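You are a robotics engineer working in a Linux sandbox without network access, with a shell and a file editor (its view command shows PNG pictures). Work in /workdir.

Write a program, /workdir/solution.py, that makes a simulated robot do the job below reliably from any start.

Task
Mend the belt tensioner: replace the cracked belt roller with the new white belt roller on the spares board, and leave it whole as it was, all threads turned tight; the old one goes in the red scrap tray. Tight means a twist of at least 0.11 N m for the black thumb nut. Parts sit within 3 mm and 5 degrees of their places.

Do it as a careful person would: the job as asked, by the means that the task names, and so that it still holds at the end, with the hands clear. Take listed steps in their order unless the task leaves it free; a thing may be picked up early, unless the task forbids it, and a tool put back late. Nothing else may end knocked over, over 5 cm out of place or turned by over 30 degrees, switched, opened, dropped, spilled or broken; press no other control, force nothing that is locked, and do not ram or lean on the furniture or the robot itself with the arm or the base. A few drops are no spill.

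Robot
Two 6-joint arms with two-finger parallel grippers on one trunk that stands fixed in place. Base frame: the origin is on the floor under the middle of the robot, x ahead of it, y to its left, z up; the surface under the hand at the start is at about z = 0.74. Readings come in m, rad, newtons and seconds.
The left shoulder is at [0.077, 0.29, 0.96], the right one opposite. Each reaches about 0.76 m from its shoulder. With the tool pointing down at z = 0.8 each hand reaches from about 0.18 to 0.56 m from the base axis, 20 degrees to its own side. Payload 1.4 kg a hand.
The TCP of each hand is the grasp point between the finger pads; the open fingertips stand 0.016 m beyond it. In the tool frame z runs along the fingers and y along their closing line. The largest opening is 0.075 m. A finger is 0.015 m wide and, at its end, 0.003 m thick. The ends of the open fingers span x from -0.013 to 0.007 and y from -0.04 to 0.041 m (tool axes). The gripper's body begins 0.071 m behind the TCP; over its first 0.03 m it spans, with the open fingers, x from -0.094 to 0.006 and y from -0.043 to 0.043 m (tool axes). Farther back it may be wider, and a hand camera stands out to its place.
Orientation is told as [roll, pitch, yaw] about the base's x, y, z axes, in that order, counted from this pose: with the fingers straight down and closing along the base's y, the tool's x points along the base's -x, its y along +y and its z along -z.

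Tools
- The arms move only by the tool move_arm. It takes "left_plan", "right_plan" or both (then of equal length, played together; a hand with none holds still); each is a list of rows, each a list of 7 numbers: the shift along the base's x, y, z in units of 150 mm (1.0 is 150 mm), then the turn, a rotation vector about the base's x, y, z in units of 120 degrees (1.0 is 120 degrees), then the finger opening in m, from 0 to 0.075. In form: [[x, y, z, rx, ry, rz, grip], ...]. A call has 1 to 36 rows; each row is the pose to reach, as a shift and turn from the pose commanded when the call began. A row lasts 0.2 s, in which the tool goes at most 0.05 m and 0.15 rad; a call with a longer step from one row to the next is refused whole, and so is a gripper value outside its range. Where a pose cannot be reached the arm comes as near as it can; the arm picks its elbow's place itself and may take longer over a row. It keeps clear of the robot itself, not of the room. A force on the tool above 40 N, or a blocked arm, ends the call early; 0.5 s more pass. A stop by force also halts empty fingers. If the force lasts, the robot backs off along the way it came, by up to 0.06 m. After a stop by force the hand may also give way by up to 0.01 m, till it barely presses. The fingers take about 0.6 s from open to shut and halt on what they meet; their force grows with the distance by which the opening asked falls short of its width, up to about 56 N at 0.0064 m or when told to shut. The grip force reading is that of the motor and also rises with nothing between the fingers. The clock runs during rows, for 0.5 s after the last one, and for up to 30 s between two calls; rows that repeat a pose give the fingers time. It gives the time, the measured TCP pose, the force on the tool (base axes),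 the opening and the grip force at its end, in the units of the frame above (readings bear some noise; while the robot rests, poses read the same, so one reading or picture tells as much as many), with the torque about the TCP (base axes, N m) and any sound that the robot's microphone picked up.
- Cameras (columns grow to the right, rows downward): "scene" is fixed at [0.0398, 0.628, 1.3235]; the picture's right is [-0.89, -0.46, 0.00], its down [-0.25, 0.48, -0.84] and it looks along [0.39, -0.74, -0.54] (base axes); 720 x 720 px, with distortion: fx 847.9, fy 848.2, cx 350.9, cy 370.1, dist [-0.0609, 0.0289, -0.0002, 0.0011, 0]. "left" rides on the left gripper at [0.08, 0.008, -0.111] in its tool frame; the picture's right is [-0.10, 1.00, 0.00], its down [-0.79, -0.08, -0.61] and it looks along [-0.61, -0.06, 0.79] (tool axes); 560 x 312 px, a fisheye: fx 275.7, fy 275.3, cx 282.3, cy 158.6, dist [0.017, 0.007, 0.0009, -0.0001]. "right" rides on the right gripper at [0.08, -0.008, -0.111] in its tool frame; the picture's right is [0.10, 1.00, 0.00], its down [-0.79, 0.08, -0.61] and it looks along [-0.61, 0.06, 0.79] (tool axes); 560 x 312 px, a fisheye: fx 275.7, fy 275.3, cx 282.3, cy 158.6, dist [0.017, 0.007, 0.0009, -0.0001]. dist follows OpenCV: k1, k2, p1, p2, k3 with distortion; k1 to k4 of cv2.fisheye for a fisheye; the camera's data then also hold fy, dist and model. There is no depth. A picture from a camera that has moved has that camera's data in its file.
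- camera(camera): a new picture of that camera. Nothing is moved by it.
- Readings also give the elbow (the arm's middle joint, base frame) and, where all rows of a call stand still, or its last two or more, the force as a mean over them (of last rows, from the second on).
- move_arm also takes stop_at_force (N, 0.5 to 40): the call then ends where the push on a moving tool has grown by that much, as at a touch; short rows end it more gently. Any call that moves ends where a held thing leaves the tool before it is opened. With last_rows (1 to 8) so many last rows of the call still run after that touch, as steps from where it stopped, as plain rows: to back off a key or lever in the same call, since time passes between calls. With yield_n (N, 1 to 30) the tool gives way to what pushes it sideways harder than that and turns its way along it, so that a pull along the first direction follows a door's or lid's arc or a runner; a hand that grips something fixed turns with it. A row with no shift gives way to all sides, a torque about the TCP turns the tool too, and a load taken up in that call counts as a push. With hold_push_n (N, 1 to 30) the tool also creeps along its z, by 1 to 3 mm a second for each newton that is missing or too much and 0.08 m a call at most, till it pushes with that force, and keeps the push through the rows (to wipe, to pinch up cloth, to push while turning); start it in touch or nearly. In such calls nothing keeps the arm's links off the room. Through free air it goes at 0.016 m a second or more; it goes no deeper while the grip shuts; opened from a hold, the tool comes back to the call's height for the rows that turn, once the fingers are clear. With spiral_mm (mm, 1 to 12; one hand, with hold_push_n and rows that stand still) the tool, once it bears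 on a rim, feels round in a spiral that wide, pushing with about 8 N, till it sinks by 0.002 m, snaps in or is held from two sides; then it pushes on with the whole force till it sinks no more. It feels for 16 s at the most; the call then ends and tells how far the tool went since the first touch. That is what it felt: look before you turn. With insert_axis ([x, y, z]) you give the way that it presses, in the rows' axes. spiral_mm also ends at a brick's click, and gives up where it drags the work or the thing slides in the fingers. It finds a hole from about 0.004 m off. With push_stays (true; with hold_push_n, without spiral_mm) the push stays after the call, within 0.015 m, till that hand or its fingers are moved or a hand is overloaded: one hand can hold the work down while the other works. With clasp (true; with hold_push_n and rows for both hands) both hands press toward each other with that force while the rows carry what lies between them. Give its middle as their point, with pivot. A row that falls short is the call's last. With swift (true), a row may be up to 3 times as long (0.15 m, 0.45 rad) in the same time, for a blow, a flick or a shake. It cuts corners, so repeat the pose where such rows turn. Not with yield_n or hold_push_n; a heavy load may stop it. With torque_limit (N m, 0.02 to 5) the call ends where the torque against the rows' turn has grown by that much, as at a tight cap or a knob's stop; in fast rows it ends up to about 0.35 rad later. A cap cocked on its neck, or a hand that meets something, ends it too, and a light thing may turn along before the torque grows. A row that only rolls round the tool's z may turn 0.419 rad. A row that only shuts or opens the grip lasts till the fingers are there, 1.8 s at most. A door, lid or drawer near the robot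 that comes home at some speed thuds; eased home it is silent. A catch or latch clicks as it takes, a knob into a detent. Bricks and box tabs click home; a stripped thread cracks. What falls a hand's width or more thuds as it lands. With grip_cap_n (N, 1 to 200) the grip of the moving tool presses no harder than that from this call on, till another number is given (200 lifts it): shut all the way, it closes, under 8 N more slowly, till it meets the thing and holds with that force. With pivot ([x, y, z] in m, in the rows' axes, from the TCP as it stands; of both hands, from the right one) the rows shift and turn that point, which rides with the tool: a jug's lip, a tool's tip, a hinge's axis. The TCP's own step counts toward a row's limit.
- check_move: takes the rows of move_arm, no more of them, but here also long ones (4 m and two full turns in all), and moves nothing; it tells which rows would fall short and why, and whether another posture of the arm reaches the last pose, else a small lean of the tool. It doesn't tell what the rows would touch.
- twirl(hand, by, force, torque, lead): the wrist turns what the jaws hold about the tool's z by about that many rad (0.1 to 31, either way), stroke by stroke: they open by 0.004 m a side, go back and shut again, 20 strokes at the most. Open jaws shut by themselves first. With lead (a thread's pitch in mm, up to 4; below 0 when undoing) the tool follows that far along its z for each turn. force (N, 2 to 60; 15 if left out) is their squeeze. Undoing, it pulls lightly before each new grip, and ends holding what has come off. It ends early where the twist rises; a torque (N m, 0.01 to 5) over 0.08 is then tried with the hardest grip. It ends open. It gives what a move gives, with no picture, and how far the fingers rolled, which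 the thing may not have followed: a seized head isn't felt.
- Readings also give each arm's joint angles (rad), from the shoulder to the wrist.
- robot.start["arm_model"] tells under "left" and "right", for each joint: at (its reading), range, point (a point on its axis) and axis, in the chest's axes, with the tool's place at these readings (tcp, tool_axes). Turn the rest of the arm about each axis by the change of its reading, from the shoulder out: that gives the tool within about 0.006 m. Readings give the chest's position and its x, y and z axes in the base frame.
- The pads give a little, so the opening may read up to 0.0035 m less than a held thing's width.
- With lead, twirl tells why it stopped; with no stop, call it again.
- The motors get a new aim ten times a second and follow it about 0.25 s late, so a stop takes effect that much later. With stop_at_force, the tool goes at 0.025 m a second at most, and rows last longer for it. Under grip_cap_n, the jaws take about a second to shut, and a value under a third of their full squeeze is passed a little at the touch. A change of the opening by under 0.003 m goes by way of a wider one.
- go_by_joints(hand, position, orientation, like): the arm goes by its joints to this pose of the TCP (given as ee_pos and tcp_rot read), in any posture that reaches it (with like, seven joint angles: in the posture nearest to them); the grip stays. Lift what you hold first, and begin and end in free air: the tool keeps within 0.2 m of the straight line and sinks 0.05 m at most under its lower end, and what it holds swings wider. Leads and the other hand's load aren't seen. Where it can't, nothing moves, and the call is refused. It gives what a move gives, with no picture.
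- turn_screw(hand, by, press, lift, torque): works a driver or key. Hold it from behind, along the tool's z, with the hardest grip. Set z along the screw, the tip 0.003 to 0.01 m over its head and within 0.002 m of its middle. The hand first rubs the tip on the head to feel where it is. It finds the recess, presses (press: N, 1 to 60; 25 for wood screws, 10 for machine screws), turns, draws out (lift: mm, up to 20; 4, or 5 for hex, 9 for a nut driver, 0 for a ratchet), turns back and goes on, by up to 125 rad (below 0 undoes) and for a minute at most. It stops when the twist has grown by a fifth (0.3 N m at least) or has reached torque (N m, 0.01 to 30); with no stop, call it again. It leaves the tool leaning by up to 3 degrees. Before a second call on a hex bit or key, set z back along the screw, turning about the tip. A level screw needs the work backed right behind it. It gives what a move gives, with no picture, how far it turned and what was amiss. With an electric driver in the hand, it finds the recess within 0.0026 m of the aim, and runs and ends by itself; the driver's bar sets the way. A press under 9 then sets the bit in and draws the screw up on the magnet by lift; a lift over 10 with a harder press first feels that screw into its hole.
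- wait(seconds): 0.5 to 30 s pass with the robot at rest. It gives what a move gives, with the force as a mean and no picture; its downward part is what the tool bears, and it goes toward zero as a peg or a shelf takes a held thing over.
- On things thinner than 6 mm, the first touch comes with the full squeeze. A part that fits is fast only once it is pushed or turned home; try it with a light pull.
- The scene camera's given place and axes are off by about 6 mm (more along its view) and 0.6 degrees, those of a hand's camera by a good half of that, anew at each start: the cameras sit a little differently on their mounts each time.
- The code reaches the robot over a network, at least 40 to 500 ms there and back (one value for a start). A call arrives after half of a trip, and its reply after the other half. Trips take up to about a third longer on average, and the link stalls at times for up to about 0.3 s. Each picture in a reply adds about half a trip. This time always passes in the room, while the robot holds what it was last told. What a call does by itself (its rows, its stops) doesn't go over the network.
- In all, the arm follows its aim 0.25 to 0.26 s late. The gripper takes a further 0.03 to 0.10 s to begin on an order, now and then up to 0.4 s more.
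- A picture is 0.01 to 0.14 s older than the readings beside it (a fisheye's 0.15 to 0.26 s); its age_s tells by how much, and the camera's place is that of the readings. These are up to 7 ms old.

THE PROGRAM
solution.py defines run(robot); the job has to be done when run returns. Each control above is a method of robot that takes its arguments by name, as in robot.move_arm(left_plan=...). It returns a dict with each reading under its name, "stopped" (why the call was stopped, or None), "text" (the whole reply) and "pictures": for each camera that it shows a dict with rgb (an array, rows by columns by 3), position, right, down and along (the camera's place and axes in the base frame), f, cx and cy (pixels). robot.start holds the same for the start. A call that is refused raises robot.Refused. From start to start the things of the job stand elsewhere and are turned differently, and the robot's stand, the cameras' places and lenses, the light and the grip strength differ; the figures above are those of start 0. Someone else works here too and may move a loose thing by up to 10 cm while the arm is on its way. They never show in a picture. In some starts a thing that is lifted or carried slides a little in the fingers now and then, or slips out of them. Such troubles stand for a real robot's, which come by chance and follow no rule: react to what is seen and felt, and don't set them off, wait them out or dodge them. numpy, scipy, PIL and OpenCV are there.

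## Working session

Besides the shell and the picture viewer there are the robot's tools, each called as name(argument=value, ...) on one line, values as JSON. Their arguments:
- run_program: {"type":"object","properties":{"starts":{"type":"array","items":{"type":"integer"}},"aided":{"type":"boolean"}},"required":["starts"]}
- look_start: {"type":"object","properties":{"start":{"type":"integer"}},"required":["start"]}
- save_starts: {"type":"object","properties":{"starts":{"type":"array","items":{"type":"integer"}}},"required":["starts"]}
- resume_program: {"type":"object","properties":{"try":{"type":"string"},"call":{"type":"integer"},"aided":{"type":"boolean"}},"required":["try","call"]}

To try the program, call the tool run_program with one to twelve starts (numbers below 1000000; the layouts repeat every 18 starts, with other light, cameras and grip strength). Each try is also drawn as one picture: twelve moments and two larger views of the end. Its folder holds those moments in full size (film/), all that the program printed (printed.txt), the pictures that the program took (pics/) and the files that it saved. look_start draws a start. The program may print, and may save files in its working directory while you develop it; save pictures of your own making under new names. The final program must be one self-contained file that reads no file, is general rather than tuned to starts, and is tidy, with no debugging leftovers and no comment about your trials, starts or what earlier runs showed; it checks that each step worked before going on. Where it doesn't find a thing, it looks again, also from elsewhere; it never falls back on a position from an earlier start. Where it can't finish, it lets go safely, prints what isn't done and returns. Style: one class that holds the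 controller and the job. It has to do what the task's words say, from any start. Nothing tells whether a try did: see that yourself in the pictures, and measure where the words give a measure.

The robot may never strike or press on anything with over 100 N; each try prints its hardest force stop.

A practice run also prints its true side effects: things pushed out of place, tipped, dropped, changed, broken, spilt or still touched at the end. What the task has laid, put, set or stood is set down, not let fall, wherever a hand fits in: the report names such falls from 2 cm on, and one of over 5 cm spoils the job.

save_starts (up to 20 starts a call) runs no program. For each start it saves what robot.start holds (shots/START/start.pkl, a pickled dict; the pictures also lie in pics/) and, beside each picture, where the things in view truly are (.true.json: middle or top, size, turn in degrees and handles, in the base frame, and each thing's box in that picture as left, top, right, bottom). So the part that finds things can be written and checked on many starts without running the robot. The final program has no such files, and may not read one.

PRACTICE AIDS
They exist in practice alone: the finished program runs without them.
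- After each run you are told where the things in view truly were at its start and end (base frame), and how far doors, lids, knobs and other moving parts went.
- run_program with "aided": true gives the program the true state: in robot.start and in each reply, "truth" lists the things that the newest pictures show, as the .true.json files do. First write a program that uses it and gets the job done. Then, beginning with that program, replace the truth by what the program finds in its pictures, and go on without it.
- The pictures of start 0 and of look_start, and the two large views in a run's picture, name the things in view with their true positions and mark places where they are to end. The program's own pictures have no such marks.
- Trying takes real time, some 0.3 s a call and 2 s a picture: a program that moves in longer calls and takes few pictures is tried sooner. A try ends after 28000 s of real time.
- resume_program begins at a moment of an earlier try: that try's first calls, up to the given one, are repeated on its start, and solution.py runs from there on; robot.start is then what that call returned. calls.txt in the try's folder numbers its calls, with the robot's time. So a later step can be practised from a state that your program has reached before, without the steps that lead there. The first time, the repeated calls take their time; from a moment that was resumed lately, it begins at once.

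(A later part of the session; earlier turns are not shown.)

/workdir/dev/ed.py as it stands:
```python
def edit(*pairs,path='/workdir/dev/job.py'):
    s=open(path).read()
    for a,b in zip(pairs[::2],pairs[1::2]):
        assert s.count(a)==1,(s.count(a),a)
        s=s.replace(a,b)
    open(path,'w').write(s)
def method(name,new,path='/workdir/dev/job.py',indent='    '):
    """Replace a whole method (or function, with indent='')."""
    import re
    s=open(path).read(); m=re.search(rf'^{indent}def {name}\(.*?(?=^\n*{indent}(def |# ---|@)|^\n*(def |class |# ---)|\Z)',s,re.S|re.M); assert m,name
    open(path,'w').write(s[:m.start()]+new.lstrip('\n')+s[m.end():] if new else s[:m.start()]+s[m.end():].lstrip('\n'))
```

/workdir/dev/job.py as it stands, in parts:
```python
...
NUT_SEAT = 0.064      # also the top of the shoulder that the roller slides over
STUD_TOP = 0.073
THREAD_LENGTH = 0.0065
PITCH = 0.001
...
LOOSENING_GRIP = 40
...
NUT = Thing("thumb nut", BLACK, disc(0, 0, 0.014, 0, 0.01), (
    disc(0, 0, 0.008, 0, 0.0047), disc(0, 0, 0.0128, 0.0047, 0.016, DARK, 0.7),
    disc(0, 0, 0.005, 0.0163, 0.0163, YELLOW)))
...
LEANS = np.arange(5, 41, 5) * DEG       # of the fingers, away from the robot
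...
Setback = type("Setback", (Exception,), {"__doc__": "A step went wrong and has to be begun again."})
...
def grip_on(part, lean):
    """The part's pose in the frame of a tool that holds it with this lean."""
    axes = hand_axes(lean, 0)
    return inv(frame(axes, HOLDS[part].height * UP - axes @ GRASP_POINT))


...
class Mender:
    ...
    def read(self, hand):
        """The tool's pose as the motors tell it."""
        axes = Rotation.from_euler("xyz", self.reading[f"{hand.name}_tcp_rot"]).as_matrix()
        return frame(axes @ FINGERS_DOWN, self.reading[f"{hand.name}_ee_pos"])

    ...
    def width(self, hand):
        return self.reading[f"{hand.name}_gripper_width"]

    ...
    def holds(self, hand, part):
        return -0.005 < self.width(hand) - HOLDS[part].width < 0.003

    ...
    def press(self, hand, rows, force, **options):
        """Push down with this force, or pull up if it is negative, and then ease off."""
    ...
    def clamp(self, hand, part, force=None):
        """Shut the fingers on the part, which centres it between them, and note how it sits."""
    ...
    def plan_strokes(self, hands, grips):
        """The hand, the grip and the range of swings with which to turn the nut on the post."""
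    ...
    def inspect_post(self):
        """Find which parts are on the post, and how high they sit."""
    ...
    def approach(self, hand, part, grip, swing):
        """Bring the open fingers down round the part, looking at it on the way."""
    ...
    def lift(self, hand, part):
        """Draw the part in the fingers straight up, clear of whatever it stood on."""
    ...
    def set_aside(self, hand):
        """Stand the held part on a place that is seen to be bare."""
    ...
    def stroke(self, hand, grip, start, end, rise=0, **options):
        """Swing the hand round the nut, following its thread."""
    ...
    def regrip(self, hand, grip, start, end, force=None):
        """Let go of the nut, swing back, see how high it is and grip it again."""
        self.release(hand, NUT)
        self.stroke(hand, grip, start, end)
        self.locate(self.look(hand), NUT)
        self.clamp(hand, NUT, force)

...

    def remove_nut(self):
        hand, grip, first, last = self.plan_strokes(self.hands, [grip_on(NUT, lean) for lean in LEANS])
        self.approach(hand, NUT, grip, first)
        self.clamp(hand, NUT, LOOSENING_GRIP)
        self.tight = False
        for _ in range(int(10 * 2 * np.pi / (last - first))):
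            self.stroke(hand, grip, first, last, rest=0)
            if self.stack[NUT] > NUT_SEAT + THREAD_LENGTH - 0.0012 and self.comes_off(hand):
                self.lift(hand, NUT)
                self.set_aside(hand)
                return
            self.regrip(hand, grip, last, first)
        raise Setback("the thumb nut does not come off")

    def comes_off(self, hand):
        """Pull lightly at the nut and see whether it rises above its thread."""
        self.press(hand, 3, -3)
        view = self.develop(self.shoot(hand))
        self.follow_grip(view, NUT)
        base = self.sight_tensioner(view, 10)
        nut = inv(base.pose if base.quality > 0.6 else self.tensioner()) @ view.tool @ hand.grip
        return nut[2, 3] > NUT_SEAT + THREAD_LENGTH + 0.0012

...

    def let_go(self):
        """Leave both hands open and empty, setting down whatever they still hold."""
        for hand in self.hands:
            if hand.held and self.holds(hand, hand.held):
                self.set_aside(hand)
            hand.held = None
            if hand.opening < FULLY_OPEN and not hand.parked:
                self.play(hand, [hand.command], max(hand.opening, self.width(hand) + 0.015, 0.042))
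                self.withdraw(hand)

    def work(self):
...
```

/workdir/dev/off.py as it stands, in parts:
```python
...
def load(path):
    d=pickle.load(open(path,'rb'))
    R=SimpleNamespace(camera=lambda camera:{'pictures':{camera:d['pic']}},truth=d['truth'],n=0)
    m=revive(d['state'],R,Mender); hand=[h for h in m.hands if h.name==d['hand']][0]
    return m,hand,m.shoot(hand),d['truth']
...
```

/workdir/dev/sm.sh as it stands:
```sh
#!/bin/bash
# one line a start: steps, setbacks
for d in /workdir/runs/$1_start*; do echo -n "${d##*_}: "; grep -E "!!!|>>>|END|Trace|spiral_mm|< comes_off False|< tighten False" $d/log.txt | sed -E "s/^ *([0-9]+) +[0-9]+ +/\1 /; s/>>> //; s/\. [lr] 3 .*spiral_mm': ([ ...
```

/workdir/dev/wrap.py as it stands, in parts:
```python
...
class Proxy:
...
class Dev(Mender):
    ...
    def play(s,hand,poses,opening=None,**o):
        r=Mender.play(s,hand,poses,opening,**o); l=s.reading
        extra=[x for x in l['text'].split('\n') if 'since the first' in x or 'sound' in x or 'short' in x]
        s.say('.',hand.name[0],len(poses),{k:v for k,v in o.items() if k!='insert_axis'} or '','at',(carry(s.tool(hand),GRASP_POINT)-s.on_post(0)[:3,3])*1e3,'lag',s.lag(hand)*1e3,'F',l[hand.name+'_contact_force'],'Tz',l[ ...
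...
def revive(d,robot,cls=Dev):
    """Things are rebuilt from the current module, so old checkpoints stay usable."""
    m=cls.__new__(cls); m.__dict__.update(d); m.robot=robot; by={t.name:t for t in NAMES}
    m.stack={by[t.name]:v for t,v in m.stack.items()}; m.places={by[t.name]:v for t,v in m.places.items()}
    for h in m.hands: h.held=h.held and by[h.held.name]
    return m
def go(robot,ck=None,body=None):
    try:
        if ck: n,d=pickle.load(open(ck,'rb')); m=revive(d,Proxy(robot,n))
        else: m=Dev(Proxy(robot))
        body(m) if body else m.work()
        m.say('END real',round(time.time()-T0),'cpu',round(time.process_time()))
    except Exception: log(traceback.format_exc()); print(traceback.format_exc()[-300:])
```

```bash
cd /workdir/dev && python3 - <<'E'
from ed import *
method('let_go','''
    def let_go(self):
        """Leave both hands open and empty, setting down whatever they still hold."""
        for hand in self.hands:
            if hand.held and self.holds(hand, hand.held):
                self.set_aside(hand)
            hand.held = None
            if hand.opening == 0:
                self.play(hand, [hand.command], self.width(hand) + 0.016)
''')
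edit("""        if ck: n,d=pickle.load(open(ck,'rb')); m=revive(d,Proxy(robot,n))""",
"""        if ck:
            d=pickle.load(open(ck,'rb')); n,d=(int(ck[-8:-4]),d['state']) if isinstance(d,dict) else d
            m=revive(d,Proxy(robot,n))""",path='wrap.py')
E
cat > /workdir/solution.py <<'E'
import sys; sys.path.insert(0,'/workdir/dev')
from wrap import *
def body(m):
    m.remove_nut(); m.inspect_post()
def run(robot): go(robot,'/workdir/runs/016_start4/v/0108.pkl',body)
E
```

```text
(no output)
```

resume_program(try="016_start4", call=108, aided=true)

```text
start 4: the program ran to its end; ended at 386 s after 48 calls; force stops 0; side effects: none; picture: runs/017_start4/film.png
truly, at the start (base frame, m): tensioner base middle [0.519, 0.056, 0.776], turned -104.0 degrees; white belt roller middle [0.529, 0.093, 0.793], turned -104.0 degrees; white belt roller middle [0.44, -0.206, 0.75], turned 158.0 degrees; black thumb nut middle [0.529, 0.093, 0.812], turned -104.0 degrees; black thumb nut middle [0.51, 0.019, 0.812], turned -104.0 degrees; cracked belt roller middle [0.51, 0.019, 0.793], turned -104.0 degrees; red scrap tray top [0.454, 0.263, 0.744], turned 66.0 degrees; spares board middle [0.458, -0.111, 0.747], turned -88.0 degrees; red scrap tray middle [0.454, 0.263, 0.755], turned -114.0 degrees
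truly, at the end (base frame, m): tensioner base middle [0.52, 0.056, 0.776], turned -104.0 degrees; white belt roller middle [0.529, 0.092, 0.793], turned -104.0 degrees; white belt roller middle [0.44, -0.206, 0.75], turned 158.0 degrees; black thumb nut middle [0.529, 0.093, 0.812], turned -104.0 degrees; black thumb nut middle [0.376, 0.059, 0.748], turned -93.0 degrees; cracked belt roller middle [0.511, 0.019, 0.793], turned 64.0 degrees; red scrap tray top [0.454, 0.263, 0.744], turned 66.0 degrees; spares board middle [0.458, -0.111, 0.747], turned -88.0 degrees; belt tensioner leaflet middle [0.728, 0.087, 0.873], turned -85.0 degrees; red scrap tray middle [0.454, 0.263, 0.755], turned -114.0 degrees
```

```bash
cd /workdir && grep -A9 "> comes_off" runs/017_start4/log.txt | sed -E 's/ +/ /g; s/stopped in row/STOP/' | cut -c1-170; tail -5 runs/017_start4/log.txt | cut -c1-200
```

```text
 123 322 > comes_off left
 124 323 . l 3 {'hold_push_n': 3} at [-1. -0.9 86. ] lag [ 1. 0.9 -3.9] F [-11.1, 8.2, -5.4] Tz -0.13 w 24.5 22.1 
 125 325 . l 6 {'stop_at_force': 0.5} at [-0.9 -0.7 85.7] lag [0. 0. 0.] F [-4.6, 4.0, -1.7] Tz -0.04 w 24.5 21.7 STOP 3 (left hand): the force on the tool changed by as 
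 126 325 grip q 0.94/28 [ 0.4 0.3 0.1 0.1 -1.3 -0.1]
 126 325 < comes_off False
 127 327 . l 1 at [-0.9 -0.7 85.8] lag [ 0.1 0. -0.1] F [-0.2, -0.4, 0.4] Tz 0.01 w 42.5 0.0 
 128 332 . l 22 at [ 1.1 1.4 83.8] lag [-0.9 -1.4 -1.7] F [-8.6, 2.6, -0.6] Tz 0.07 w 42.5 0.0 
 129 332 fix True q 0.97/142 tool [-0.2 -0. -0.2 0. 0. 0. ] base [ 0. 0. -0. -0.]
 129 332 locate thumb nut q 0.92/48 z 69.7 err [0.8 0.1 0.7] true rel post [-0.8 -0.1 69. ] tilt 0/0
 130 334 . l 1 {'grip_cap_n': 25} at [-0.4 1.2 84. ] lag [ 0.3 -1.2 -2.1] F [-1.8, 0.8, 2.4] Tz 0.07 w 24.9 22.5 
--
 131 339 > comes_off left
 132 340 . l 3 {'hold_push_n': 3} at [-1.9 -0.1 85.5] lag [ 1.9 0.1 -3.1] F [-9.9, 8.4, -5.2] Tz -0.08 w 24.9 22.7 
 133 342 . l 6 {'stop_at_force': 0.5} at [-2.3 -1. 85.1] lag [0. 0. 0.] F [0.8, 0.0, -0.1] Tz -0.08 w 24.9 22.3 STOP 3 (left hand): the force on the tool changed by as mu
 134 342 grip q 0.91/28 [ 0.6 0.2 0.2 0. -1.4 -0. ]
 134 342 < comes_off False
 135 344 . l 1 at [-0.2 -1.1 86.5] lag [-2.1 0.1 -1.3] F [-7.9, 7.0, 0.6] Tz -0.09 w 41.6 0.1 
 136 349 . l 22 at [ 3.9 2.1 84.8] lag [-3.7 -2.2 -2.1] F [-12.0, 4.7, 0.7] Tz 0.04 w 41.6 0.0 
 137 349 fix True q 0.95/145 tool [ 0.2 -0.1 0.2 0. 0. -0. ] base [-0. 0. -0. 0.]
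 137 349 locate thumb nut q 0.96/47 z 69.8 err [-0.2 0.1 -0.2] true rel post [ 0.2 -0.1 70. ] tilt 0/0
 138 351 . l 1 {'grip_cap_n': 25} at [-0.2 2.4 84.4] lag [ 0.4 -2.6 -1.6] F [4.4, -2.8, 3.1] Tz 0.06 w 24.2 23.4 
--
 139 356 > comes_off left
 140 357 . l 3 {'hold_push_n': 3} at [-1.8 -0.4 86.9] lag [ 1.8 0.4 -4.4] F [-9.4, 6.6, -2.0] Tz -0.02 w 24.2 22.7 
 141 359 . l 6 {'stop_at_force': 0.5} at [-1.4 -0.3 87.7] lag [0. 0. 0.] F [1.6, -1.7, 0.7] Tz -0.02 w 24.2 22.5 STOP 3 (left hand): the force on the tool changed by as m
 142 359 grip q 0.91/28 [-0.9 0.2 -0.1 -0. -1.1 0. ]
 142 359 < comes_off True
 142 359 > lift left thumb nut
 143 361 . l 5 at [-0.6 -0.6 97. ] lag [-0.8 0.3 2.6] F [-2.3, 1.0, -2.4] Tz 0.0 w 24.2 22.8 
 144 361 grip q 0.91/28 [ 0. 0. -0. -0. -0.6 0. ]
 144 361 fix True q 0.97/149 tool [ 1.5 -0.8 -1.6 -0.1 -0. -0.2] base [ 0. -0.4 -0.1 0.1]
 144 361 held thumb nut est rel post [ 3.2 0.5 80.9] err [ 0.9 0.6 -0.1] true rel post [ 2.2 -0.1 81. ] tilt 1/2
 154    381 > inspect_post
 155    385  . l 12  at [-14.4   8.2 124.3] lag [-0.   0.7 -0.6] F [-9.1, 4.3, -0.4] Tz -0.09 w 75.2 0.0 
 156    385  fix True q 0.99/144 tool [-1.1 -3.3 -0.3 -0.2  0.1  0.2] base [ 0.2 -0.2 -0.4  0.3]
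 156    385 STATE {'cracked roller': 43.0} {'scrap tray': '<[467.1 267.6 729.4] 0>', 'spares board': '<[ 452.5 -111.2  748.8] 0>', 'white roller': '<[ 439.3 -207.5  741.5] 0>', 'thumb nut': '<[381.9  
 156    385 END real 587 cpu 7
```

```bash
cd /workdir/dev && python3 - <<'E'
from ed import *
edit('self.press(hand, 3, -3)','self.press(hand, 8, -4)')
E
```

```text
(no output)
```

resume_program(try="016_start4", call=108, aided=true)

```text
start 4: the program ran to its end; ended at 389 s after 48 calls; force stops 0; side effects: none; picture: runs/018_start4/film.png
truly, at the start (base frame, m): tensioner base middle [0.519, 0.056, 0.776], turned -104.0 degrees; white belt roller middle [0.529, 0.093, 0.793], turned -104.0 degrees; white belt roller middle [0.44, -0.206, 0.75], turned 158.0 degrees; black thumb nut middle [0.529, 0.093, 0.812], turned -104.0 degrees; black thumb nut middle [0.51, 0.019, 0.812], turned -104.0 degrees; cracked belt roller middle [0.51, 0.019, 0.793], turned -104.0 degrees; red scrap tray top [0.454, 0.263, 0.744], turned 66.0 degrees; spares board middle [0.458, -0.111, 0.747], turned -88.0 degrees; red scrap tray middle [0.454, 0.263, 0.755], turned -114.0 degrees
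truly, at the end (base frame, m): tensioner base middle [0.515, 0.057, 0.776], turned -107.0 degrees; white belt roller middle [0.526, 0.093, 0.793], turned -107.0 degrees; white belt roller middle [0.44, -0.206, 0.75], turned 158.0 degrees; black thumb nut middle [0.526, 0.094, 0.812], turned -107.0 degrees; black thumb nut middle [0.371, 0.08, 0.748], turned -90.0 degrees; cracked belt roller middle [0.504, 0.021, 0.793], turned 60.0 degrees; red scrap tray top [0.454, 0.263, 0.744], turned 66.0 degrees; spares board middle [0.458, -0.111, 0.747], turned -88.0 degrees; belt tensioner leaflet middle [0.728, 0.087, 0.873], turned -85.0 degrees; red scrap tray middle [0.454, 0.263, 0.755], turned -114.0 degrees
```

```bash
cd /workdir && grep -A9 "> comes_off" runs/018_start4/log.txt | sed -E 's/ +/ /g; s/stopped in row/STOP/' | cut -c1-150
```

```text
 123 322 > comes_off left
 124 325 . l 8 {'hold_push_n': 4} at [-3.8 0.4 87.1] lag [ 3.8 -0.3 -5.4] F [-9.5, 7.5, -7.1] Tz 0.0 w 24.2 21.8 
 125 326 . l 6 {'stop_at_force': 0.5} at [-4.2 0.9 86.5] lag [0. 0. 0.] F [9.1, -7.2, 2.2] Tz 0.0 w 24.2 22.4 STOP 2 (left hand): the force on the too
 126 326 grip q 0.94/30 [-0. 0.3 0. 0.1 -1.4 -0.1]
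 126 326 < comes_off False
 127 328 . l 1 at [-4. 1. 86.2] lag [-0.2 -0.1 0.3] F [-0.1, 0.3, 0.0] Tz 0.0 w 42.3 0.1 
 128 333 . l 22 at [ 4.1 -2.5 84.9] lag [-4.1 2.4 -3. ] F [2.1, -1.7, 1.6] Tz 0.05 w 42.3 0.2 
 129 333 fix True q 0.98/131 tool [0. 0. 0. 0. 0. 0.] base [-2. 2. -0. -1.8]
 129 333 locate thumb nut q 0.93/40 z 69.5 err [0.5 0.5 0.5] true rel post [-0.5 -0.5 69. ] tilt 0/0
 130 336 . l 1 {'grip_cap_n': 25} at [ 0.1 -3. 83.4] lag [ 2.9 0.6 -1.6] F [-2.4, -0.5, 2.5] Tz -0.05 w 24.7 21.1 
--
 131 340 > comes_off left
 132 343 . l 8 {'hold_push_n': 4} at [-1.2 0.5 86.2] lag [ 1.1 -0.5 -4. ] F [-4.2, 2.8, -7.6] Tz -0.04 w 24.3 20.4 
 133 344 . l 6 {'stop_at_force': 0.5} at [-1.7 0.4 84.8] lag [0. 0. 0.] F [0.7, -1.3, -1.6] Tz 0.03 w 24.3 20.3 STOP 3 (left hand): the force on the t
 134 344 grip q 0.93/28 [-2.5 0.2 -0.5 0.1 -3.3 -0. ]
 134 344 < comes_off False
 135 346 . l 1 at [-1.8 0.3 84.7] lag [0.1 0.1 0. ] F [-3.5, 2.8, -1.1] Tz 0.01 w 42.3 0.1 
 136 351 . l 22 at [ 1.9 0.5 85.2] lag [-1.8 -0.5 -2.9] F [-12.0, 4.3, -0.8] Tz 0.12 w 42.3 0.0 
 137 351 fix True q 0.97/138 tool [ 1.8 -0.9 0.1 -0.1 -0.1 0. ] base [ 0.2 -0.6 0.2 -0.6]
 137 351 locate thumb nut q 0.94/46 z 69.9 err [-0.1 -0.3 -0.1] true rel post [ 0.1 0.3 70. ] tilt 0/0
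 138 354 . l 1 {'grip_cap_n': 25} at [-0.5 0.6 83.5] lag [ 2.4 -1. -1.4] F [-13.4, 4.5, 0.7] Tz 0.1 w 24.6 22.6 
--
 139 358 > comes_off left
 140 361 . l 8 {'hold_push_n': 4} at [-0.5 -1.2 98.1] lag [ 0.5 1.2 -15.4] F [-0.3, 0.3, -4.0] Tz -0.07 w 24.6 22.2 
 141 362 . l 6 {'stop_at_force': 0.5} at [-1.2 -0.8 97.3] lag [0. 0. 0.] F [0.9, -1.7, 0.2] Tz -0.08 w 24.6 22.4 STOP 2 (left hand): the force on the 
 142 362 grip q 0.91/28 [-1.5 0.1 -0.3 -0. -1. 0. ]
 142 362 < comes_off True
 142 362 > lift left thumb nut
 143 364 . l 4 at [ 0.3 -0.7 98.8] lag [-1.5 -0.1 0.5] F [-4.2, 2.3, -1.9] Tz -0.03 w 24.6 22.6 
 144 364 grip q 0.91/28 [-0.1 0.1 0. 0. -0.1 -0. ]
 144 364 fix True q 0.97/148 tool [ 1.8 -0.3 -1.5 -0.1 0. 0.2] base [ 0.2 0.1 -0.2 -0.1]
 144 364 held thumb nut est rel post [ 3.3 -0.3 83.4] err [ 1.1 0.4 -0.6] true rel post [ 2.1 -0.7 84. ] tilt 1/2
```

```bash
cd /workdir && python3 - <<'E'
import re,glob,numpy as np
for f in sorted(glob.glob('runs/01[56]_start*/log.txt')):
    T=open(f).read(); a=T.index('>>> remove_nut'); b=T.index('comes_off True') if 'comes_off True' in T else None
    if not b: continue
    S=T[a:b]; sp=[float(y)-float(x) for x,y in re.findall(r'< plan_strokes \[\w+ <.*?> (\S+) (\S+)\]',S)]
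    n=len(re.findall('grip_cap_n',S)); z=re.findall(r'locate thumb nut q \S+ z (\S+)',S)
    c=T.find('>>> screw_nut'); S2=T[c:]; sp2=[float(y)-float(x) for x,y in re.findall(r'< plan_strokes \[\w+ <.*?> (\S+) (\S+)\]',S2)]; n2=len(re.findall('torque_limit',S2)); z2=re.findall(r'locate thumb nut q \S+ z (\S+)',S2)
    print(f.split('/')[1],np.round(np.array(sp)*57.3),n,round(n*sp[0]/6.283,2),z[3],z[-3:],'|',n2,sp2 and round(n2*sp2[0]/6.283+sp2[0]/6.283,2),z2[3:4],z2[-1:],re.findall(r'Tz (\S+)',S2)[-7:-4])
E
```

```text
015_start0 [130.] 18 6.5 63.5 ['69.0', '69.2', '69.6'] | 16 6.14 ['68.8'] ['63.3'] ['0.26', '0.31', '0.47']
015_start15 [130.] 17 6.14 63.9 ['68.8', '69.1', '69.5'] | 17 6.5 ['69.2'] ['63.6'] ['0.29', '0.31', '0.42']
015_start8 [130.] 17 6.14 63.7 ['68.9', '69.3', '69.7'] | 16 6.14 ['69.6'] ['64.0'] ['0.28', '0.27', '0.4']
016_start1 [130.] 17 6.14 64.0 ['68.9', '69.3', '69.7'] | 16 6.14 ['69.2'] ['63.7'] ['0.33', '0.32', '0.38']
016_start10 [130.] 18 6.5 63.9 ['69.3', '69.6', '69.8'] | 16 6.14 ['69.5'] ['63.6'] ['0.26', '0.27', '0.36']
016_start11 [130.] 17 6.14 63.6 ['69.0', '69.1', '69.6'] | 16 6.14 ['69.6'] ['64.0'] ['0.24', '0.28', '0.38']
016_start12 [130.] 17 6.14 63.8 ['69.0', '69.3', '69.6'] | 16 6.14 ['68.4'] ['62.2'] ['0.26', '0.28', '0.34']
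016_start13 [130. 130.] 19 6.86 62.9 ['68.7', '69.3', '69.1'] | 16 6.14 ['68.9'] ['63.2'] ['0.29', '0.26', '0.45']
016_start2 [130.] 18 6.5 63.8 ['69.4', '69.7', '70.0'] | 16 6.14 ['69.2'] ['63.8'] ['0.21', '0.24', '0.43']
016_start3 [130.] 18 6.5 63.7 ['68.7', '69.1', '69.9'] | 16 6.14 ['69.0'] ['63.7'] ['0.23', '0.25', '0.35']
016_start4 [120.] 30 10.0 63.9 ['69.9', '69.8', '69.9'] | 18 6.33 ['69.8'] ['64.1'] ['0.24', '0.3', '0.37']
016_start5 [130.] 18 6.5 64.0 ['69.6', '69.9', '70.1'] | 0 [] [] [] []
016_start6 [130.] 19 6.86 64.0 ['70.0', '70.0', '70.2'] | 16 6.14 ['68.6'] ['62.8'] ['0.27', '0.26', '0.45']
016_start7 [130.] 19 6.86 63.9 ['69.6', '69.9', '70.0'] | 16 6.14 ['69.3'] ['63.8'] ['0.28', '0.26', '0.36']
016_start9 [130.] 17 6.14 64.1 ['69.0', '69.4', '69.7'] | 16 6.14 ['69.5'] ['63.9'] ['0.28', '0.29', '0.44']
```

```bash
cd /workdir/dev && python3 - <<'E'
from ed import *
edit('self.press(hand, 8, -4)','self.press(hand, 8, -3)','THREAD_LENGTH = 0.0065','THREAD_LENGTH = 0.006',
'nut[2, 3] > NUT_SEAT + THREAD_LENGTH + 0.0012','nut[2, 3] > NUT_SEAT + THREAD_LENGTH + 0.0018')
method('remove_nut','''
    def remove_nut(self):
        hand, grip, first, last = self.plan_strokes(self.hands, [grip_on(NUT, lean) for lean in LEANS])
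        self.approach(hand, NUT, grip, first)
        self.clamp(hand, NUT, LOOSENING_GRIP)
        self.tight = False
        turns_left = (NUT_SEAT + THREAD_LENGTH - self.stack[NUT]) / PITCH
        while turns_left > -3:
            self.stroke(hand, grip, first, last, rest=0)
            turns_left -= (last - first) / (2 * np.pi)
            if turns_left < 0 and self.comes_off(hand):
                self.lift(hand, NUT)
                self.set_aside(hand)
                return
            self.regrip(hand, grip, last, first)
        raise Setback("the thumb nut does not come off")
''')
E
cat > /workdir/solution.py <<'E'
import sys; sys.path.insert(0,'/workdir/dev')
from wrap import *
job.ATTEMPTS=4
def run(robot): go(robot)
E
python3 -c "print([(s,s%18) for s in (14,16,1021,2345,3577,4810,5903,7001,18333,52044,90210,777777)])"
```

```text
[(14, 14), (16, 16), (1021, 13), (2345, 5), (3577, 13), (4810, 4), (5903, 17), (7001, 17), (18333, 9), (52044, 6), (90210, 12), (777777, 15)]
```

run_program(starts=[14,16,1021,2345,3577,4810,5903,7001,18333,52044,90210,777777], aided=true)

```text
start 14: the program ran to its end; ended at 773 s after 303 calls; force stops 0; side effects: none; picture: runs/019_start14/film.png
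truly, at the start (base frame, m): tensioner base middle [0.47, 0.055, 0.776], turned -48.0 degrees; white belt roller middle [0.445, 0.083, 0.793], turned -48.0 degrees; white belt roller middle [0.38, -0.1, 0.75], turned -158.0 degrees; black thumb nut middle [0.445, 0.083, 0.812], turned -48.0 degrees; black thumb nut middle [0.496, 0.027, 0.812], turned -48.0 degrees; cracked belt roller middle [0.496, 0.027, 0.793], turned -48.0 degrees; red scrap tray top [0.478, 0.268, 0.744], turned 107.0 degrees; red scrap tray middle [0.478, 0.268, 0.755], turned -73.0 degrees; spares board middle [0.521, -0.113, 0.747], turned -93.0 degrees
truly, at the end (base frame, m): tensioner base middle [0.471, 0.055, 0.776], turned -48.0 degrees; white belt roller middle [0.445, 0.083, 0.793], turned -48.0 degrees; white belt roller middle [0.496, 0.027, 0.793], turned -98.0 degrees; black thumb nut middle [0.445, 0.083, 0.812], turned -48.0 degrees; black thumb nut middle [0.496, 0.027, 0.812], turned -28.0 degrees; cracked belt roller middle [0.479, 0.268, 0.754], turned -119.0 degrees; red scrap tray top [0.478, 0.268, 0.744], turned 107.0 degrees; red scrap tray middle [0.478, 0.268, 0.755], turned -73.0 degrees; spares board middle [0.521, -0.113, 0.747], turned -93.0 degrees

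start 16: the program ran to its end; ended at 813 s after 308 calls; force stops 0; side effects: none; picture: runs/019_start16/film.png
truly, at the start (base frame, m): tensioner base middle [0.389, 0.056, 0.776], turned -94.0 degrees; white belt roller middle [0.392, 0.094, 0.793], turned -94.0 degrees; white belt roller middle [0.483, 0.013, 0.75], turned 166.0 degrees; black thumb nut middle [0.392, 0.094, 0.812], turned -94.0 degrees; black thumb nut middle [0.387, 0.018, 0.812], turned -94.0 degrees; cracked belt roller middle [0.387, 0.018, 0.793], turned -94.0 degrees; red scrap tray top [0.455, 0.254, 0.744], turned 68.0 degrees; red scrap tray middle [0.455, 0.254, 0.755], turned -112.0 degrees; spares board middle [0.504, -0.162, 0.747], turned -60.0 degrees
truly, at the end (base frame, m): tensioner base middle [0.389, 0.056, 0.776], turned -94.0 degrees; white belt roller middle [0.392, 0.094, 0.793], turned -94.0 degrees; white belt roller middle [0.387, 0.018, 0.793], turned -166.0 degrees; black thumb nut middle [0.392, 0.094, 0.812], turned -94.0 degrees; black thumb nut middle [0.387, 0.018, 0.812], turned -101.0 degrees; cracked belt roller middle [0.455, 0.254, 0.754], turned -21.0 degrees; red scrap tray top [0.455, 0.254, 0.744], turned 68.0 degrees; red scrap tray middle [0.455, 0.254, 0.755], turned -112.0 degrees; spares board middle [0.504, -0.162, 0.747], turned -60.0 degrees

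start 1021: the program ran to its end; ended at 759 s after 327 calls; force stops 0; side effects: none; picture: runs/019_start1021/film.png
truly, at the start (base frame, m): tensioner base middle [0.328, -0.009, 0.776], turned -82.0 degrees; white belt roller middle [0.322, 0.028, 0.793], turned -82.0 degrees; white belt roller middle [0.46, -0.055, 0.75], turned 59.0 degrees; black thumb nut middle [0.322, 0.028, 0.812], turned -82.0 degrees; black thumb nut middle [0.333, -0.047, 0.812], turned -82.0 degrees; cracked belt roller middle [0.333, -0.047, 0.793], turned -82.0 degrees; red scrap tray top [0.448, 0.171, 0.744], turned -83.0 degrees; spares board middle [0.366, -0.199, 0.747], turned -100.0 degrees; red scrap tray middle [0.448, 0.171, 0.755], turned 97.0 degrees
truly, at the end (base frame, m): tensioner base middle [0.324, -0.01, 0.776], turned -85.0 degrees; white belt roller middle [0.321, 0.028, 0.793], turned -85.0 degrees; white belt roller middle [0.327, -0.047, 0.793], turned 107.0 degrees; black thumb nut middle [0.321, 0.028, 0.812], turned -85.0 degrees; black thumb nut middle [0.328, -0.048, 0.812], turned -52.0 degrees; cracked belt roller middle [0.445, 0.172, 0.754], turned -29.0 degrees; red scrap tray top [0.448, 0.171, 0.744], turned -83.0 degrees; spares board middle [0.366, -0.199, 0.747], turned -100.0 degrees; red scrap tray middle [0.448, 0.171, 0.755], turned 97.0 degrees; orange t-shirt middle [0.603, 0.542, 0.788], its own corners (two of the hem, then the upper outer ends) [[0.697, 0.551, 0.748], [0.593, 0.523, 0.746], [0.684, 0.671, 0.756], [0.672, 0.483, 0.745]], the middle of its top edge [0.493, 0.575, 0.748], 12% lying open
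Setback: the white roller is not where it was.

start 2345: the program ran to its end; ended at 620 s after 272 calls; force stops 0; side effects: tensioner nut b on the floor; picture: runs/019_start2345/film.png
truly, at the start (base frame, m): tensioner base middle [0.46, 0.049, 0.776], turned -44.0 degrees; white belt roller middle [0.433, 0.075, 0.793], turned -44.0 degrees; white belt roller middle [0.485, -0.174, 0.759], turned 91.0 degrees; black thumb nut middle [0.433, 0.075, 0.812], turned -44.0 degrees; black thumb nut middle [0.488, 0.022, 0.812], turned -44.0 degrees; cracked belt roller middle [0.488, 0.022, 0.793], turned -44.0 degrees; red scrap tray top [0.471, 0.259, 0.744], turned 108.0 degrees; spares board middle [0.482, -0.135, 0.747], turned -126.0 degrees; red scrap tray middle [0.471, 0.259, 0.755], turned -72.0 degrees
truly, at the end (base frame, m): tensioner base middle [0.461, 0.049, 0.776], turned -44.0 degrees; white belt roller middle [0.433, 0.075, 0.793], turned -44.0 degrees; white belt roller middle [0.488, 0.023, 0.793], turned -168.0 degrees; black thumb nut middle [0.433, 0.075, 0.812], turned -44.0 degrees; cracked belt roller middle [0.468, 0.26, 0.754], turned -74.0 degrees; red scrap tray top [0.471, 0.259, 0.744], turned 108.0 degrees; red scrap tray middle [0.471, 0.259, 0.755], turned -72.0 degrees; spares board middle [0.482, -0.135, 0.747], turned -126.0 degrees
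Setback: the thumb nut is not where it was.
Setback: the thumb nut is out of reach.
Setback: the thumb nut was not found.
Setback: the thumb nut was not found.
Not done: put the thumb nut back.
Not done: turn the thumb nut tight.

start 3577: the program ran to its end; ended at 779 s after 356 calls; force stops 0; side effects: none; picture: runs/019_start3577/film.png
truly, at the start (base frame, m): tensioner base middle [0.328, -0.009, 0.776], turned -82.0 degrees; white belt roller middle [0.322, 0.028, 0.793], turned -82.0 degrees; white belt roller middle [0.46, -0.055, 0.75], turned 59.0 degrees; black thumb nut middle [0.322, 0.028, 0.812], turned -82.0 degrees; black thumb nut middle [0.333, -0.047, 0.812], turned -82.0 degrees; cracked belt roller middle [0.333, -0.047, 0.793], turned -82.0 degrees; red scrap tray top [0.448, 0.171, 0.744], turned -83.0 degrees; spares board middle [0.366, -0.199, 0.747], turned -100.0 degrees; red scrap tray middle [0.448, 0.171, 0.755], turned 97.0 degrees; belt tensioner leaflet middle [0.704, 0.015, 0.873], turned -77.0 degrees
truly, at the end (base frame, m): tensioner base middle [0.33, -0.011, 0.776], turned -80.0 degrees; white belt roller middle [0.324, 0.026, 0.793], turned -80.0 degrees; white belt roller middle [0.336, -0.048, 0.793], turned 110.0 degrees; black thumb nut middle [0.324, 0.027, 0.812], turned -80.0 degrees; black thumb nut middle [0.336, -0.048, 0.812], turned 4.0 degrees; cracked belt roller middle [0.448, 0.172, 0.754], turned -9.0 degrees; red scrap tray top [0.448, 0.171, 0.744], turned -83.0 degrees; spares board middle [0.366, -0.199, 0.747], turned -100.0 degrees; red scrap tray middle [0.448, 0.171, 0.755], turned 97.0 degrees; orange t-shirt middle [0.603, 0.543, 0.788], its own corners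 (two of the hem, then the upper outer ends) [[0.697, 0.551, 0.748], [0.592, 0.524, 0.746], [0.683, 0.672, 0.756], [0.672, 0.483, 0.745]], the middle of its top edge [0.492, 0.575, 0.748], 12% lying open
Setback: the scrap tray is not where it was.

start 4810: the program ran to its end; ended at 837 s after 356 calls; force stops 0; side effects: none; picture: runs/019_start4810/film.png
truly, at the start (base frame, m): tensioner base middle [0.519, 0.056, 0.776], turned -104.0 degrees; white belt roller middle [0.529, 0.093, 0.793], turned -104.0 degrees; white belt roller middle [0.44, -0.206, 0.75], turned 158.0 degrees; black thumb nut middle [0.529, 0.093, 0.812], turned -104.0 degrees; black thumb nut middle [0.51, 0.02, 0.812], turned -104.0 degrees; cracked belt roller middle [0.51, 0.02, 0.793], turned -104.0 degrees; red scrap tray top [0.453, 0.263, 0.744], turned 66.0 degrees; red scrap tray middle [0.453, 0.263, 0.755], turned -114.0 degrees; spares board middle [0.458, -0.111, 0.747], turned -88.0 degrees; belt tensioner leaflet middle [0.728, 0.087, 0.873], turned -85.0 degrees
truly, at the end (base frame, m): tensioner base middle [0.52, 0.055, 0.776], turned -103.0 degrees; white belt roller middle [0.528, 0.092, 0.793], turned -103.0 degrees; white belt roller middle [0.511, 0.018, 0.793], turned 44.0 degrees; black thumb nut middle [0.529, 0.092, 0.812], turned -103.0 degrees; black thumb nut middle [0.511, 0.018, 0.812], turned -8.0 degrees; cracked belt roller middle [0.455, 0.262, 0.754], turned -40.0 degrees; red scrap tray top [0.454, 0.263, 0.744], turned 66.0 degrees; red scrap tray middle [0.454, 0.263, 0.755], turned -114.0 degrees; spares board middle [0.458, -0.111, 0.747], turned -88.0 degrees

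start 5903: the program ran to its end; ended at 924 s after 350 calls; force stops 0; side effects: none; picture: runs/019_start5903/film.png
truly, at the start (base frame, m): tensioner base middle [0.37, -0.049, 0.776], turned -105.0 degrees; white belt roller middle [0.38, -0.012, 0.793], turned -105.0 degrees; white belt roller middle [0.343, -0.256, 0.759], turned 21.0 degrees; black thumb nut middle [0.38, -0.012, 0.812], turned -105.0 degrees; black thumb nut middle [0.361, -0.086, 0.812], turned -105.0 degrees; cracked belt roller middle [0.361, -0.086, 0.793], turned -105.0 degrees; red scrap tray top [0.301, 0.155, 0.744], turned 68.0 degrees; spares board middle [0.38, -0.247, 0.747], turned -94.0 degrees; belt tensioner leaflet middle [0.611, -0.126, 0.873], turned -101.0 degrees; orange t-shirt middle [0.553, 0.492, 0.788], its own corners (two of the hem, then the upper outer ends) [[0.647, 0.501, 0.748], [0.543, 0.473, 0.746], [0.634, 0.621, 0.756], [0.622, 0.433, 0.745]], the middle of its top edge [0.443, 0.525, 0.748], 12% lying open; red scrap tray middle [0.301, 0.155, 0.755], turned -112.0 degrees; white laundry basket middle [0.655, 0.515, 0.782], turned -90.0 degrees
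truly, at the end (base frame, m): tensioner base middle [0.37, -0.049, 0.776], turned -105.0 degrees; white belt roller middle [0.38, -0.013, 0.793], turned -105.0 degrees; white belt roller middle [0.36, -0.086, 0.793], turned 48.0 degrees; black thumb nut middle [0.38, -0.013, 0.812], turned -105.0 degrees; black thumb nut middle [0.36, -0.086, 0.812], turned -89.0 degrees; cracked belt roller middle [0.309, 0.151, 0.754], turned -82.0 degrees; red scrap tray top [0.301, 0.155, 0.744], turned 68.0 degrees; spares board middle [0.38, -0.247, 0.747], turned -94.0 degrees; red scrap tray middle [0.301, 0.155, 0.755], turned -112.0 degrees; orange t-shirt middle [0.553, 0.492, 0.788], its own corners (two of the hem, then the upper outer ends) [[0.647, 0.501, 0.748], [0.543, 0.473, 0.746], [0.634, 0.621, 0.756], [0.622, 0.433, 0.745]], the middle of its top edge [0.443, 0.525, 0.748], 12% lying open; belt tensioner leaflet middle [0.617, -0.131, 0.873], turned -100.0 degrees
Setback: the thumb nut is not where it was.

start 7001: the program ran to its end; ended at 764 s after 334 calls; force stops 0; side effects: none; picture: runs/019_start7001/film.png
truly, at the start (base frame, m): tensioner base middle [0.37, -0.049, 0.776], turned -105.0 degrees; white belt roller middle [0.38, -0.012, 0.793], turned -105.0 degrees; white belt roller middle [0.343, -0.256, 0.759], turned 21.0 degrees; black thumb nut middle [0.38, -0.012, 0.812], turned -105.0 degrees; black thumb nut middle [0.361, -0.086, 0.812], turned -105.0 degrees; cracked belt roller middle [0.361, -0.086, 0.793], turned -105.0 degrees; red scrap tray top [0.301, 0.155, 0.744], turned 68.0 degrees; red scrap tray middle [0.301, 0.155, 0.755], turned -112.0 degrees; spares board middle [0.38, -0.247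, 0.747], turned -94.0 degrees; belt tensioner leaflet middle [0.611, -0.126, 0.873], turned -101.0 degrees
truly, at the end (base frame, m): tensioner base middle [0.37, -0.05, 0.776], turned -105.0 degrees; white belt roller middle [0.38, -0.013, 0.793], turned -105.0 degrees; white belt roller middle [0.361, -0.087, 0.793], turned 47.0 degrees; black thumb nut middle [0.38, -0.013, 0.812], turned -105.0 degrees; black thumb nut middle [0.361, -0.087, 0.812], turned 23.0 degrees; cracked belt roller middle [0.304, 0.155, 0.754], turned -85.0 degrees; red scrap tray top [0.301, 0.155, 0.744], turned 68.0 degrees; spares board middle [0.38, -0.247, 0.747], turned -94.0 degrees; red scrap tray middle [0.301, 0.155, 0.755], turned -112.0 degrees; orange t-shirt middle [0.553, 0.492, 0.788], its own corners (two of the hem, then the upper outer ends) [[0.647, 0.501, 0.748], [0.543, 0.473, 0.746], [0.634, 0.621, 0.756], [0.622, 0.433, 0.745]], the middle of its top edge [0.443, 0.525, 0.748], 12% lying open; belt tensioner leaflet middle [0.617, -0.131, 0.873], turned -101.0 degrees
Setback: the thumb nut is not where it was.

start 18333: the program ran to its end; ended at 743 s after 322 calls; force stops 0; side effects: none; picture: runs/019_start18333/film.png
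truly, at the start (base frame, m): tensioner base middle [0.479, -0.006, 0.776], turned -81.0 degrees; white belt roller middle [0.473, 0.032, 0.793], turned -81.0 degrees; white belt roller middle [0.348, -0.251, 0.75], turned 39.0 degrees; black thumb nut middle [0.473, 0.032, 0.812], turned -81.0 degrees; black thumb nut middle [0.485, -0.043, 0.812], turned -81.0 degrees; cracked belt roller middle [0.485, -0.043, 0.793], turned -81.0 degrees; red scrap tray top [0.422, 0.212, 0.744], turned 122.0 degrees; spares board middle [0.465, -0.165, 0.747], turned -90.0 degrees; red scrap tray middle [0.422, 0.212, 0.755], turned -58.0 degrees
truly, at the end (base frame, m): tensioner base middle [0.479, -0.006, 0.776], turned -81.0 degrees; white belt roller middle [0.473, 0.031, 0.793], turned -81.0 degrees; white belt roller middle [0.485, -0.044, 0.793], turned 68.0 degrees; black thumb nut middle [0.473, 0.032, 0.812], turned -81.0 degrees; black thumb nut middle [0.485, -0.044, 0.812], turned -66.0 degrees; cracked belt roller middle [0.422, 0.214, 0.754], turned -43.0 degrees; red scrap tray top [0.422, 0.212, 0.744], turned 122.0 degrees; red scrap tray middle [0.422, 0.212, 0.755], turned -58.0 degrees; spares board middle [0.465, -0.165, 0.747], turned -90.0 degrees

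start 52044: the program ran to its end; ended at 707 s after 305 calls; force stops 0; side effects: none; picture: runs/019_start52044/film.png
truly, at the start (base frame, m): tensioner base middle [0.354, -0.097, 0.776], turned -63.0 degrees; white belt roller middle [0.337, -0.063, 0.793], turned -63.0 degrees; white belt roller middle [0.428, -0.302, 0.756], turned 134.0 degrees; black thumb nut middle [0.337, -0.063, 0.812], turned -63.0 degrees; black thumb nut middle [0.371, -0.131, 0.812], turned -63.0 degrees; cracked belt roller middle [0.371, -0.131, 0.793], turned -63.0 degrees; red scrap tray top [0.394, 0.118, 0.744], turned 89.0 degrees; red scrap tray middle [0.394, 0.118, 0.755], turned -91.0 degrees; spares board middle [0.365, -0.293, 0.747], turned -89.0 degrees; belt tensioner leaflet middle [0.648, -0.174, 0.873], turned -77.0 degrees
truly, at the end (base frame, m): tensioner base middle [0.354, -0.097, 0.776], turned -63.0 degrees; white belt roller middle [0.337, -0.063, 0.793], turned -63.0 degrees; white belt roller middle [0.371, -0.131, 0.793], turned -155.0 degrees; black thumb nut middle [0.337, -0.063, 0.812], turned -63.0 degrees; black thumb nut middle [0.371, -0.131, 0.812], turned -39.0 degrees; cracked belt roller middle [0.392, 0.118, 0.754], turned 1.0 degrees; red scrap tray top [0.394, 0.118, 0.744], turned 89.0 degrees; spares board middle [0.364, -0.293, 0.747], turned -90.0 degrees; orange t-shirt middle [0.553, 0.442, 0.788], its own corners (two of the hem, then the upper outer ends) [[0.647, 0.451, 0.748], [0.543, 0.423, 0.746], [0.634, 0.571, 0.756], [0.622, 0.383, 0.745]], the middle of its top edge [0.443, 0.475, 0.748], 12% lying open; red scrap tray middle [0.394, 0.118, 0.755], turned -91.0 degrees; belt tensioner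 leaflet middle [0.648, -0.174, 0.873], turned -77.0 degrees

start 90210: the program ran to its end; ended at 727 s after 314 calls; force stops 0; side effects: none; picture: runs/019_start90210/film.png
truly, at the start (base frame, m): tensioner base middle [0.287, 0.099, 0.776], turned -74.0 degrees; white belt roller middle [0.276, 0.136, 0.793], turned -74.0 degrees; white belt roller middle [0.474, 0.106, 0.75], turned 82.0 degrees; black thumb nut middle [0.276, 0.136, 0.812], turned -74.0 degrees; black thumb nut middle [0.297, 0.062, 0.812], turned -74.0 degrees; cracked belt roller middle [0.297, 0.062, 0.793], turned -74.0 degrees; red scrap tray top [0.356, 0.322, 0.744], turned 110.0 degrees; red scrap tray middle [0.356, 0.322, 0.755], turned -70.0 degrees; spares board middle [0.382, -0.105, 0.747], turned -108.0 degrees; belt tensioner leaflet middle [0.651, 0.115, 0.873], turned -89.0 degrees; orange t-shirt middle [0.553, 0.642, 0.788], its own corners (two of the hem, then the upper outer ends) [[0.647, 0.651, 0.748], [0.543, 0.623, 0.746], [0.634, 0.771, 0.756], [0.622, 0.583, 0.745]], the middle of its top edge [0.443, 0.675, 0.748], 12% lying open
truly, at the end (base frame, m): tensioner base middle [0.286, 0.098, 0.776], turned -75.0 degrees; white belt roller middle [0.276, 0.135, 0.793], turned -75.0 degrees; white belt roller middle [0.297, 0.062, 0.793], turned 50.0 degrees; black thumb nut middle [0.276, 0.135, 0.812], turned -74.0 degrees; black thumb nut middle [0.296, 0.062, 0.812], turned 87.0 degrees; cracked belt roller middle [0.358, 0.32, 0.754], turned -4.0 degrees; red scrap tray top [0.356, 0.322, 0.744], turned 110.0 degrees; red scrap tray middle [0.356, 0.322, 0.755], turned -70.0 degrees; spares board middle [0.382, -0.105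, 0.747], turned -108.0 degrees; orange t-shirt middle [0.553, 0.642, 0.788], its own corners (two of the hem, then the upper outer ends) [[0.647, 0.651, 0.748], [0.543, 0.623, 0.746], [0.634, 0.771, 0.756], [0.622, 0.583, 0.745]], the middle of its top edge [0.443, 0.675, 0.748], 12% lying open

start 777777: the program ran to its end; ended at 825 s after 375 calls; force stops 0; side effects: none; picture: runs/019_start777777/film.png
truly, at the start (base frame, m): tensioner base middle [0.4, -0.039, 0.776], turned -80.0 degrees; white belt roller middle [0.393, -0.001, 0.793], turned -80.0 degrees; white belt roller middle [0.482, -0.205, 0.755], turned -131.0 degrees; black thumb nut middle [0.393, -0.001, 0.812], turned -80.0 degrees; black thumb nut middle [0.406, -0.076, 0.812], turned -80.0 degrees; cracked belt roller middle [0.406, -0.076, 0.793], turned -80.0 degrees; red scrap tray top [0.434, 0.161, 0.744], turned 110.0 degrees; spares board middle [0.415, -0.215, 0.747], turned -90.0 degrees; red scrap tray middle [0.434, 0.161, 0.755], turned -70.0 degrees; belt tensioner leaflet middle [0.663, -0.074, 0.873], turned -91.0 degrees
truly, at the end (base frame, m): tensioner base middle [0.401, -0.039, 0.776], turned -79.0 degrees; white belt roller middle [0.394, -0.002, 0.793], turned -79.0 degrees; white belt roller middle [0.408, -0.076, 0.793], turned -51.0 degrees; black thumb nut middle [0.394, -0.002, 0.812], turned -79.0 degrees; black thumb nut middle [0.408, -0.077, 0.812], turned -171.0 degrees; cracked belt roller middle [0.435, 0.16, 0.754], turned -13.0 degrees; red scrap tray top [0.434, 0.161, 0.744], turned 110.0 degrees; spares board middle [0.415, -0.215, 0.747], turned -90.0 degrees; red scrap tray middle [0.434, 0.161, 0.755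], turned -70.0 degrees; orange t-shirt middle [0.603, 0.493, 0.788], its own corners (two of the hem, then the upper outer ends) [[0.697, 0.501, 0.748], [0.592, 0.474, 0.746], [0.683, 0.622, 0.756], [0.672, 0.433, 0.745]], the middle of its top edge [0.492, 0.525, 0.748], 12% lying open
Setback: the white roller is not where it was.
```

```bash
cd /workdir; bash dev/sm.sh 019; echo; grep -n ">\|!!!\|STATE\|locate thumb" runs/019_start2345/log.txt | awk -F: '{ $1=""; print }' | awk '$1>=108' | grep -v "plan_carry\|> approach\|> lift" | sed -E 's/ +/ /g' | cut -c1-260
```

```text
start1021: 0 survey;24 remove;129 scrap;151 fit;154 !!! the white roller is not where it was;154 survey;178 fit;206 start;231 screw;327 END 1114;
start14: 0 survey;25 remove;130 scrap;151 fit;179 start;204 screw;303 END 1121;
start16: 0 survey;27 remove;132 scrap;153 fit;183 start;209 screw;308 END 1139;
start18333: 0 survey;28 remove;133 scrap;155 fit;179 SP3-;198 start;221 SP3-;226 screw;322 END 1130;
start2345: 0 survey;27 remove;148 !!! the thumb nut is not where it was;148 survey;172 scrap;193 fit;223 start;223 !!! the thumb nut is out of reach;223 survey;247 survey;272 END 878;
start3577: 0 survey;28 remove;133 scrap;147 !!! the scrap tray is not where it was;159 survey;182 scrap;204 fit;233 start;258 screw;356 END 1145;
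start4810: 0 survey;25 remove;140 scrap;161 fit;185 SP3-;210 SP4-;217 start;250 screw;356 END 1284;
start52044: 0 survey;24 remove;129 scrap;151 fit;180 start;205 screw;305 END 1038;
start5903: 0 survey;24 remove;144 scrap;166 fit;195 start;199 !!! the thumb nut is not where it was;199 survey;223 start;248 screw;350 END 1237;
start7001: 0 survey;24 remove;134 scrap;156 fit;185 start;189 !!! the thumb nut is not where it was;189 survey;213 start;238 screw;334 END 1083;
start777777: 0 survey;28 remove;143 scrap;165 fit;170 !!! the white roller is not where it was;170 survey;194 fit;217 SP3-;231 SP3-;250 start;275 screw;375 END 1272;
start90210: 0 survey;27 remove;137 scrap;158 fit;181 SP3-;193 start;218 screw;314 END 1028;

 110 264 locate thumb nut q 0.98/48 z 69.2 err [0.3 0.6 0.2] true rel post [-0.3 -0.6 69. ] tilt 0/0
 115 277 locate thumb nut q 0.98/48 z 69.4 err [0.3 0.6 0.4] true rel post [-0.3 -0.6 69. ] tilt 0/0
 120 289 locate thumb nut q 0.98/48 z 69.8 err [ 0.3 0.6 -0.2] true rel post [-0.3 -0.6 70. ] tilt 0/0
 125 302 locate thumb nut q 0.98/48 z 70.0 err [0.3 0.6 0. ] true rel post [-0.3 -0.6 70. ] tilt 0/0
 127 309 > comes_off left
 132 314 > set_aside left
 132 314 > free_spot left thumb nut <[ 5.2 0.2 20.2] 25>
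 132 314 < free_spot <[360. -40. 742.2] 0>
 134 320 > free_spot left thumb nut <[ 5.1 0.2 20.4] 25>
 134 320 < free_spot <[560. 140. 742.2] 0>
 136 326 > free_spot left thumb nut <[ 5.1 0.2 20.5] 25>
 136 326 < free_spot <[340. 160. 742.2] 0>
 138 331 > free_spot left thumb nut <[ 5. 0.2 20.6] 25>
 138 331 < free_spot <[300. 40. 741.9] 0>
 140 336 > put_down left <[300. 40. 741.9] 0> -0.524
 148 349 locate thumb nut q 0.26/48 z 0.8 err [-150.9 -30. -63.2] true rel post [-55.3 52.4 64. ] tilt 0/0
 148 349 !!! Setback the thumb nut is not where it was
 148 349 > let_go
 148 349 >>> survey 1
 169 387 > inspect_post
 172 400 STATE {'cracked roller' 43.0} {} <[471.1 50.2 740.8] 0> -44
 172 400 STATE {'cracked roller' 43.0} {'scrap tray' '<[490.2 264.7 734. ] 0>', 'spares board' '<[ 484.8 -136.5 746.2] 0>', 'white roller' '<[ 497.2 -175.9 742.7] 0>', 'thumb nut' '<[286.7 170.7 744.5] 48>'} <[471.1 50.2 740.8] 0> -44
 172 400 >>> scrap_old_roller
 185 428 > put_down left <[483.4 262.3 744.7] 0> 0.175
 193 440 >>> fit_new_roller
 205 460 > slip_over_stud right 0.175 0.064
 220 484 > inspect_post
 223 494 STATE {'white roller' 43.0} {'scrap tray' '<[483.4 262.3 740.7] 0>', 'spares board' '<[ 484.8 -136.5 746.2] 0>', 'thumb nut' '<[286.7 170.7 744.5] 48>', 'cracked roller' '<[483.1 263.4 743.5] 0>'} <[469.4 46.4 740.3] 0> -45
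 223 494 >>> start_nut
 223 494 !!! Setback the thumb nut is out of reach
 223 494 > let_go
 223 494 >>> survey 2
 244 531 > inspect_post
 247 545 STATE {'white roller' 43.0} {} <[469.9 47.6 740. ] 0> -44
 247 545 STATE {'white roller' 43.0} {'scrap tray' '<[488.3 264.1 734.6] 0>', 'spares board' '<[ 481. -138.5 745.2] 0>', 'cracked roller' '<[483.9 259.5 740. ] 0>'} <[469.9 47.6 740. ] 0> -44
 247 545 > let_go
 247 545 >>> survey 3
 268 591 > inspect_post
 271 606 STATE {'white roller' 43.0} {} <[470.6 49.1 740.2] 0> -44
 271 606 STATE {'white roller' 43.0} {'scrap tray' '<[486.5 261.5 738.5] 0>', 'spares board' '<[ 485.2 -128.8 744.9] 0>', 'cracked roller' '<[484.2 259. 740.6] 0>'} <[470.6 49.1 740.2] 0> -44
 271 606 > let_go
```

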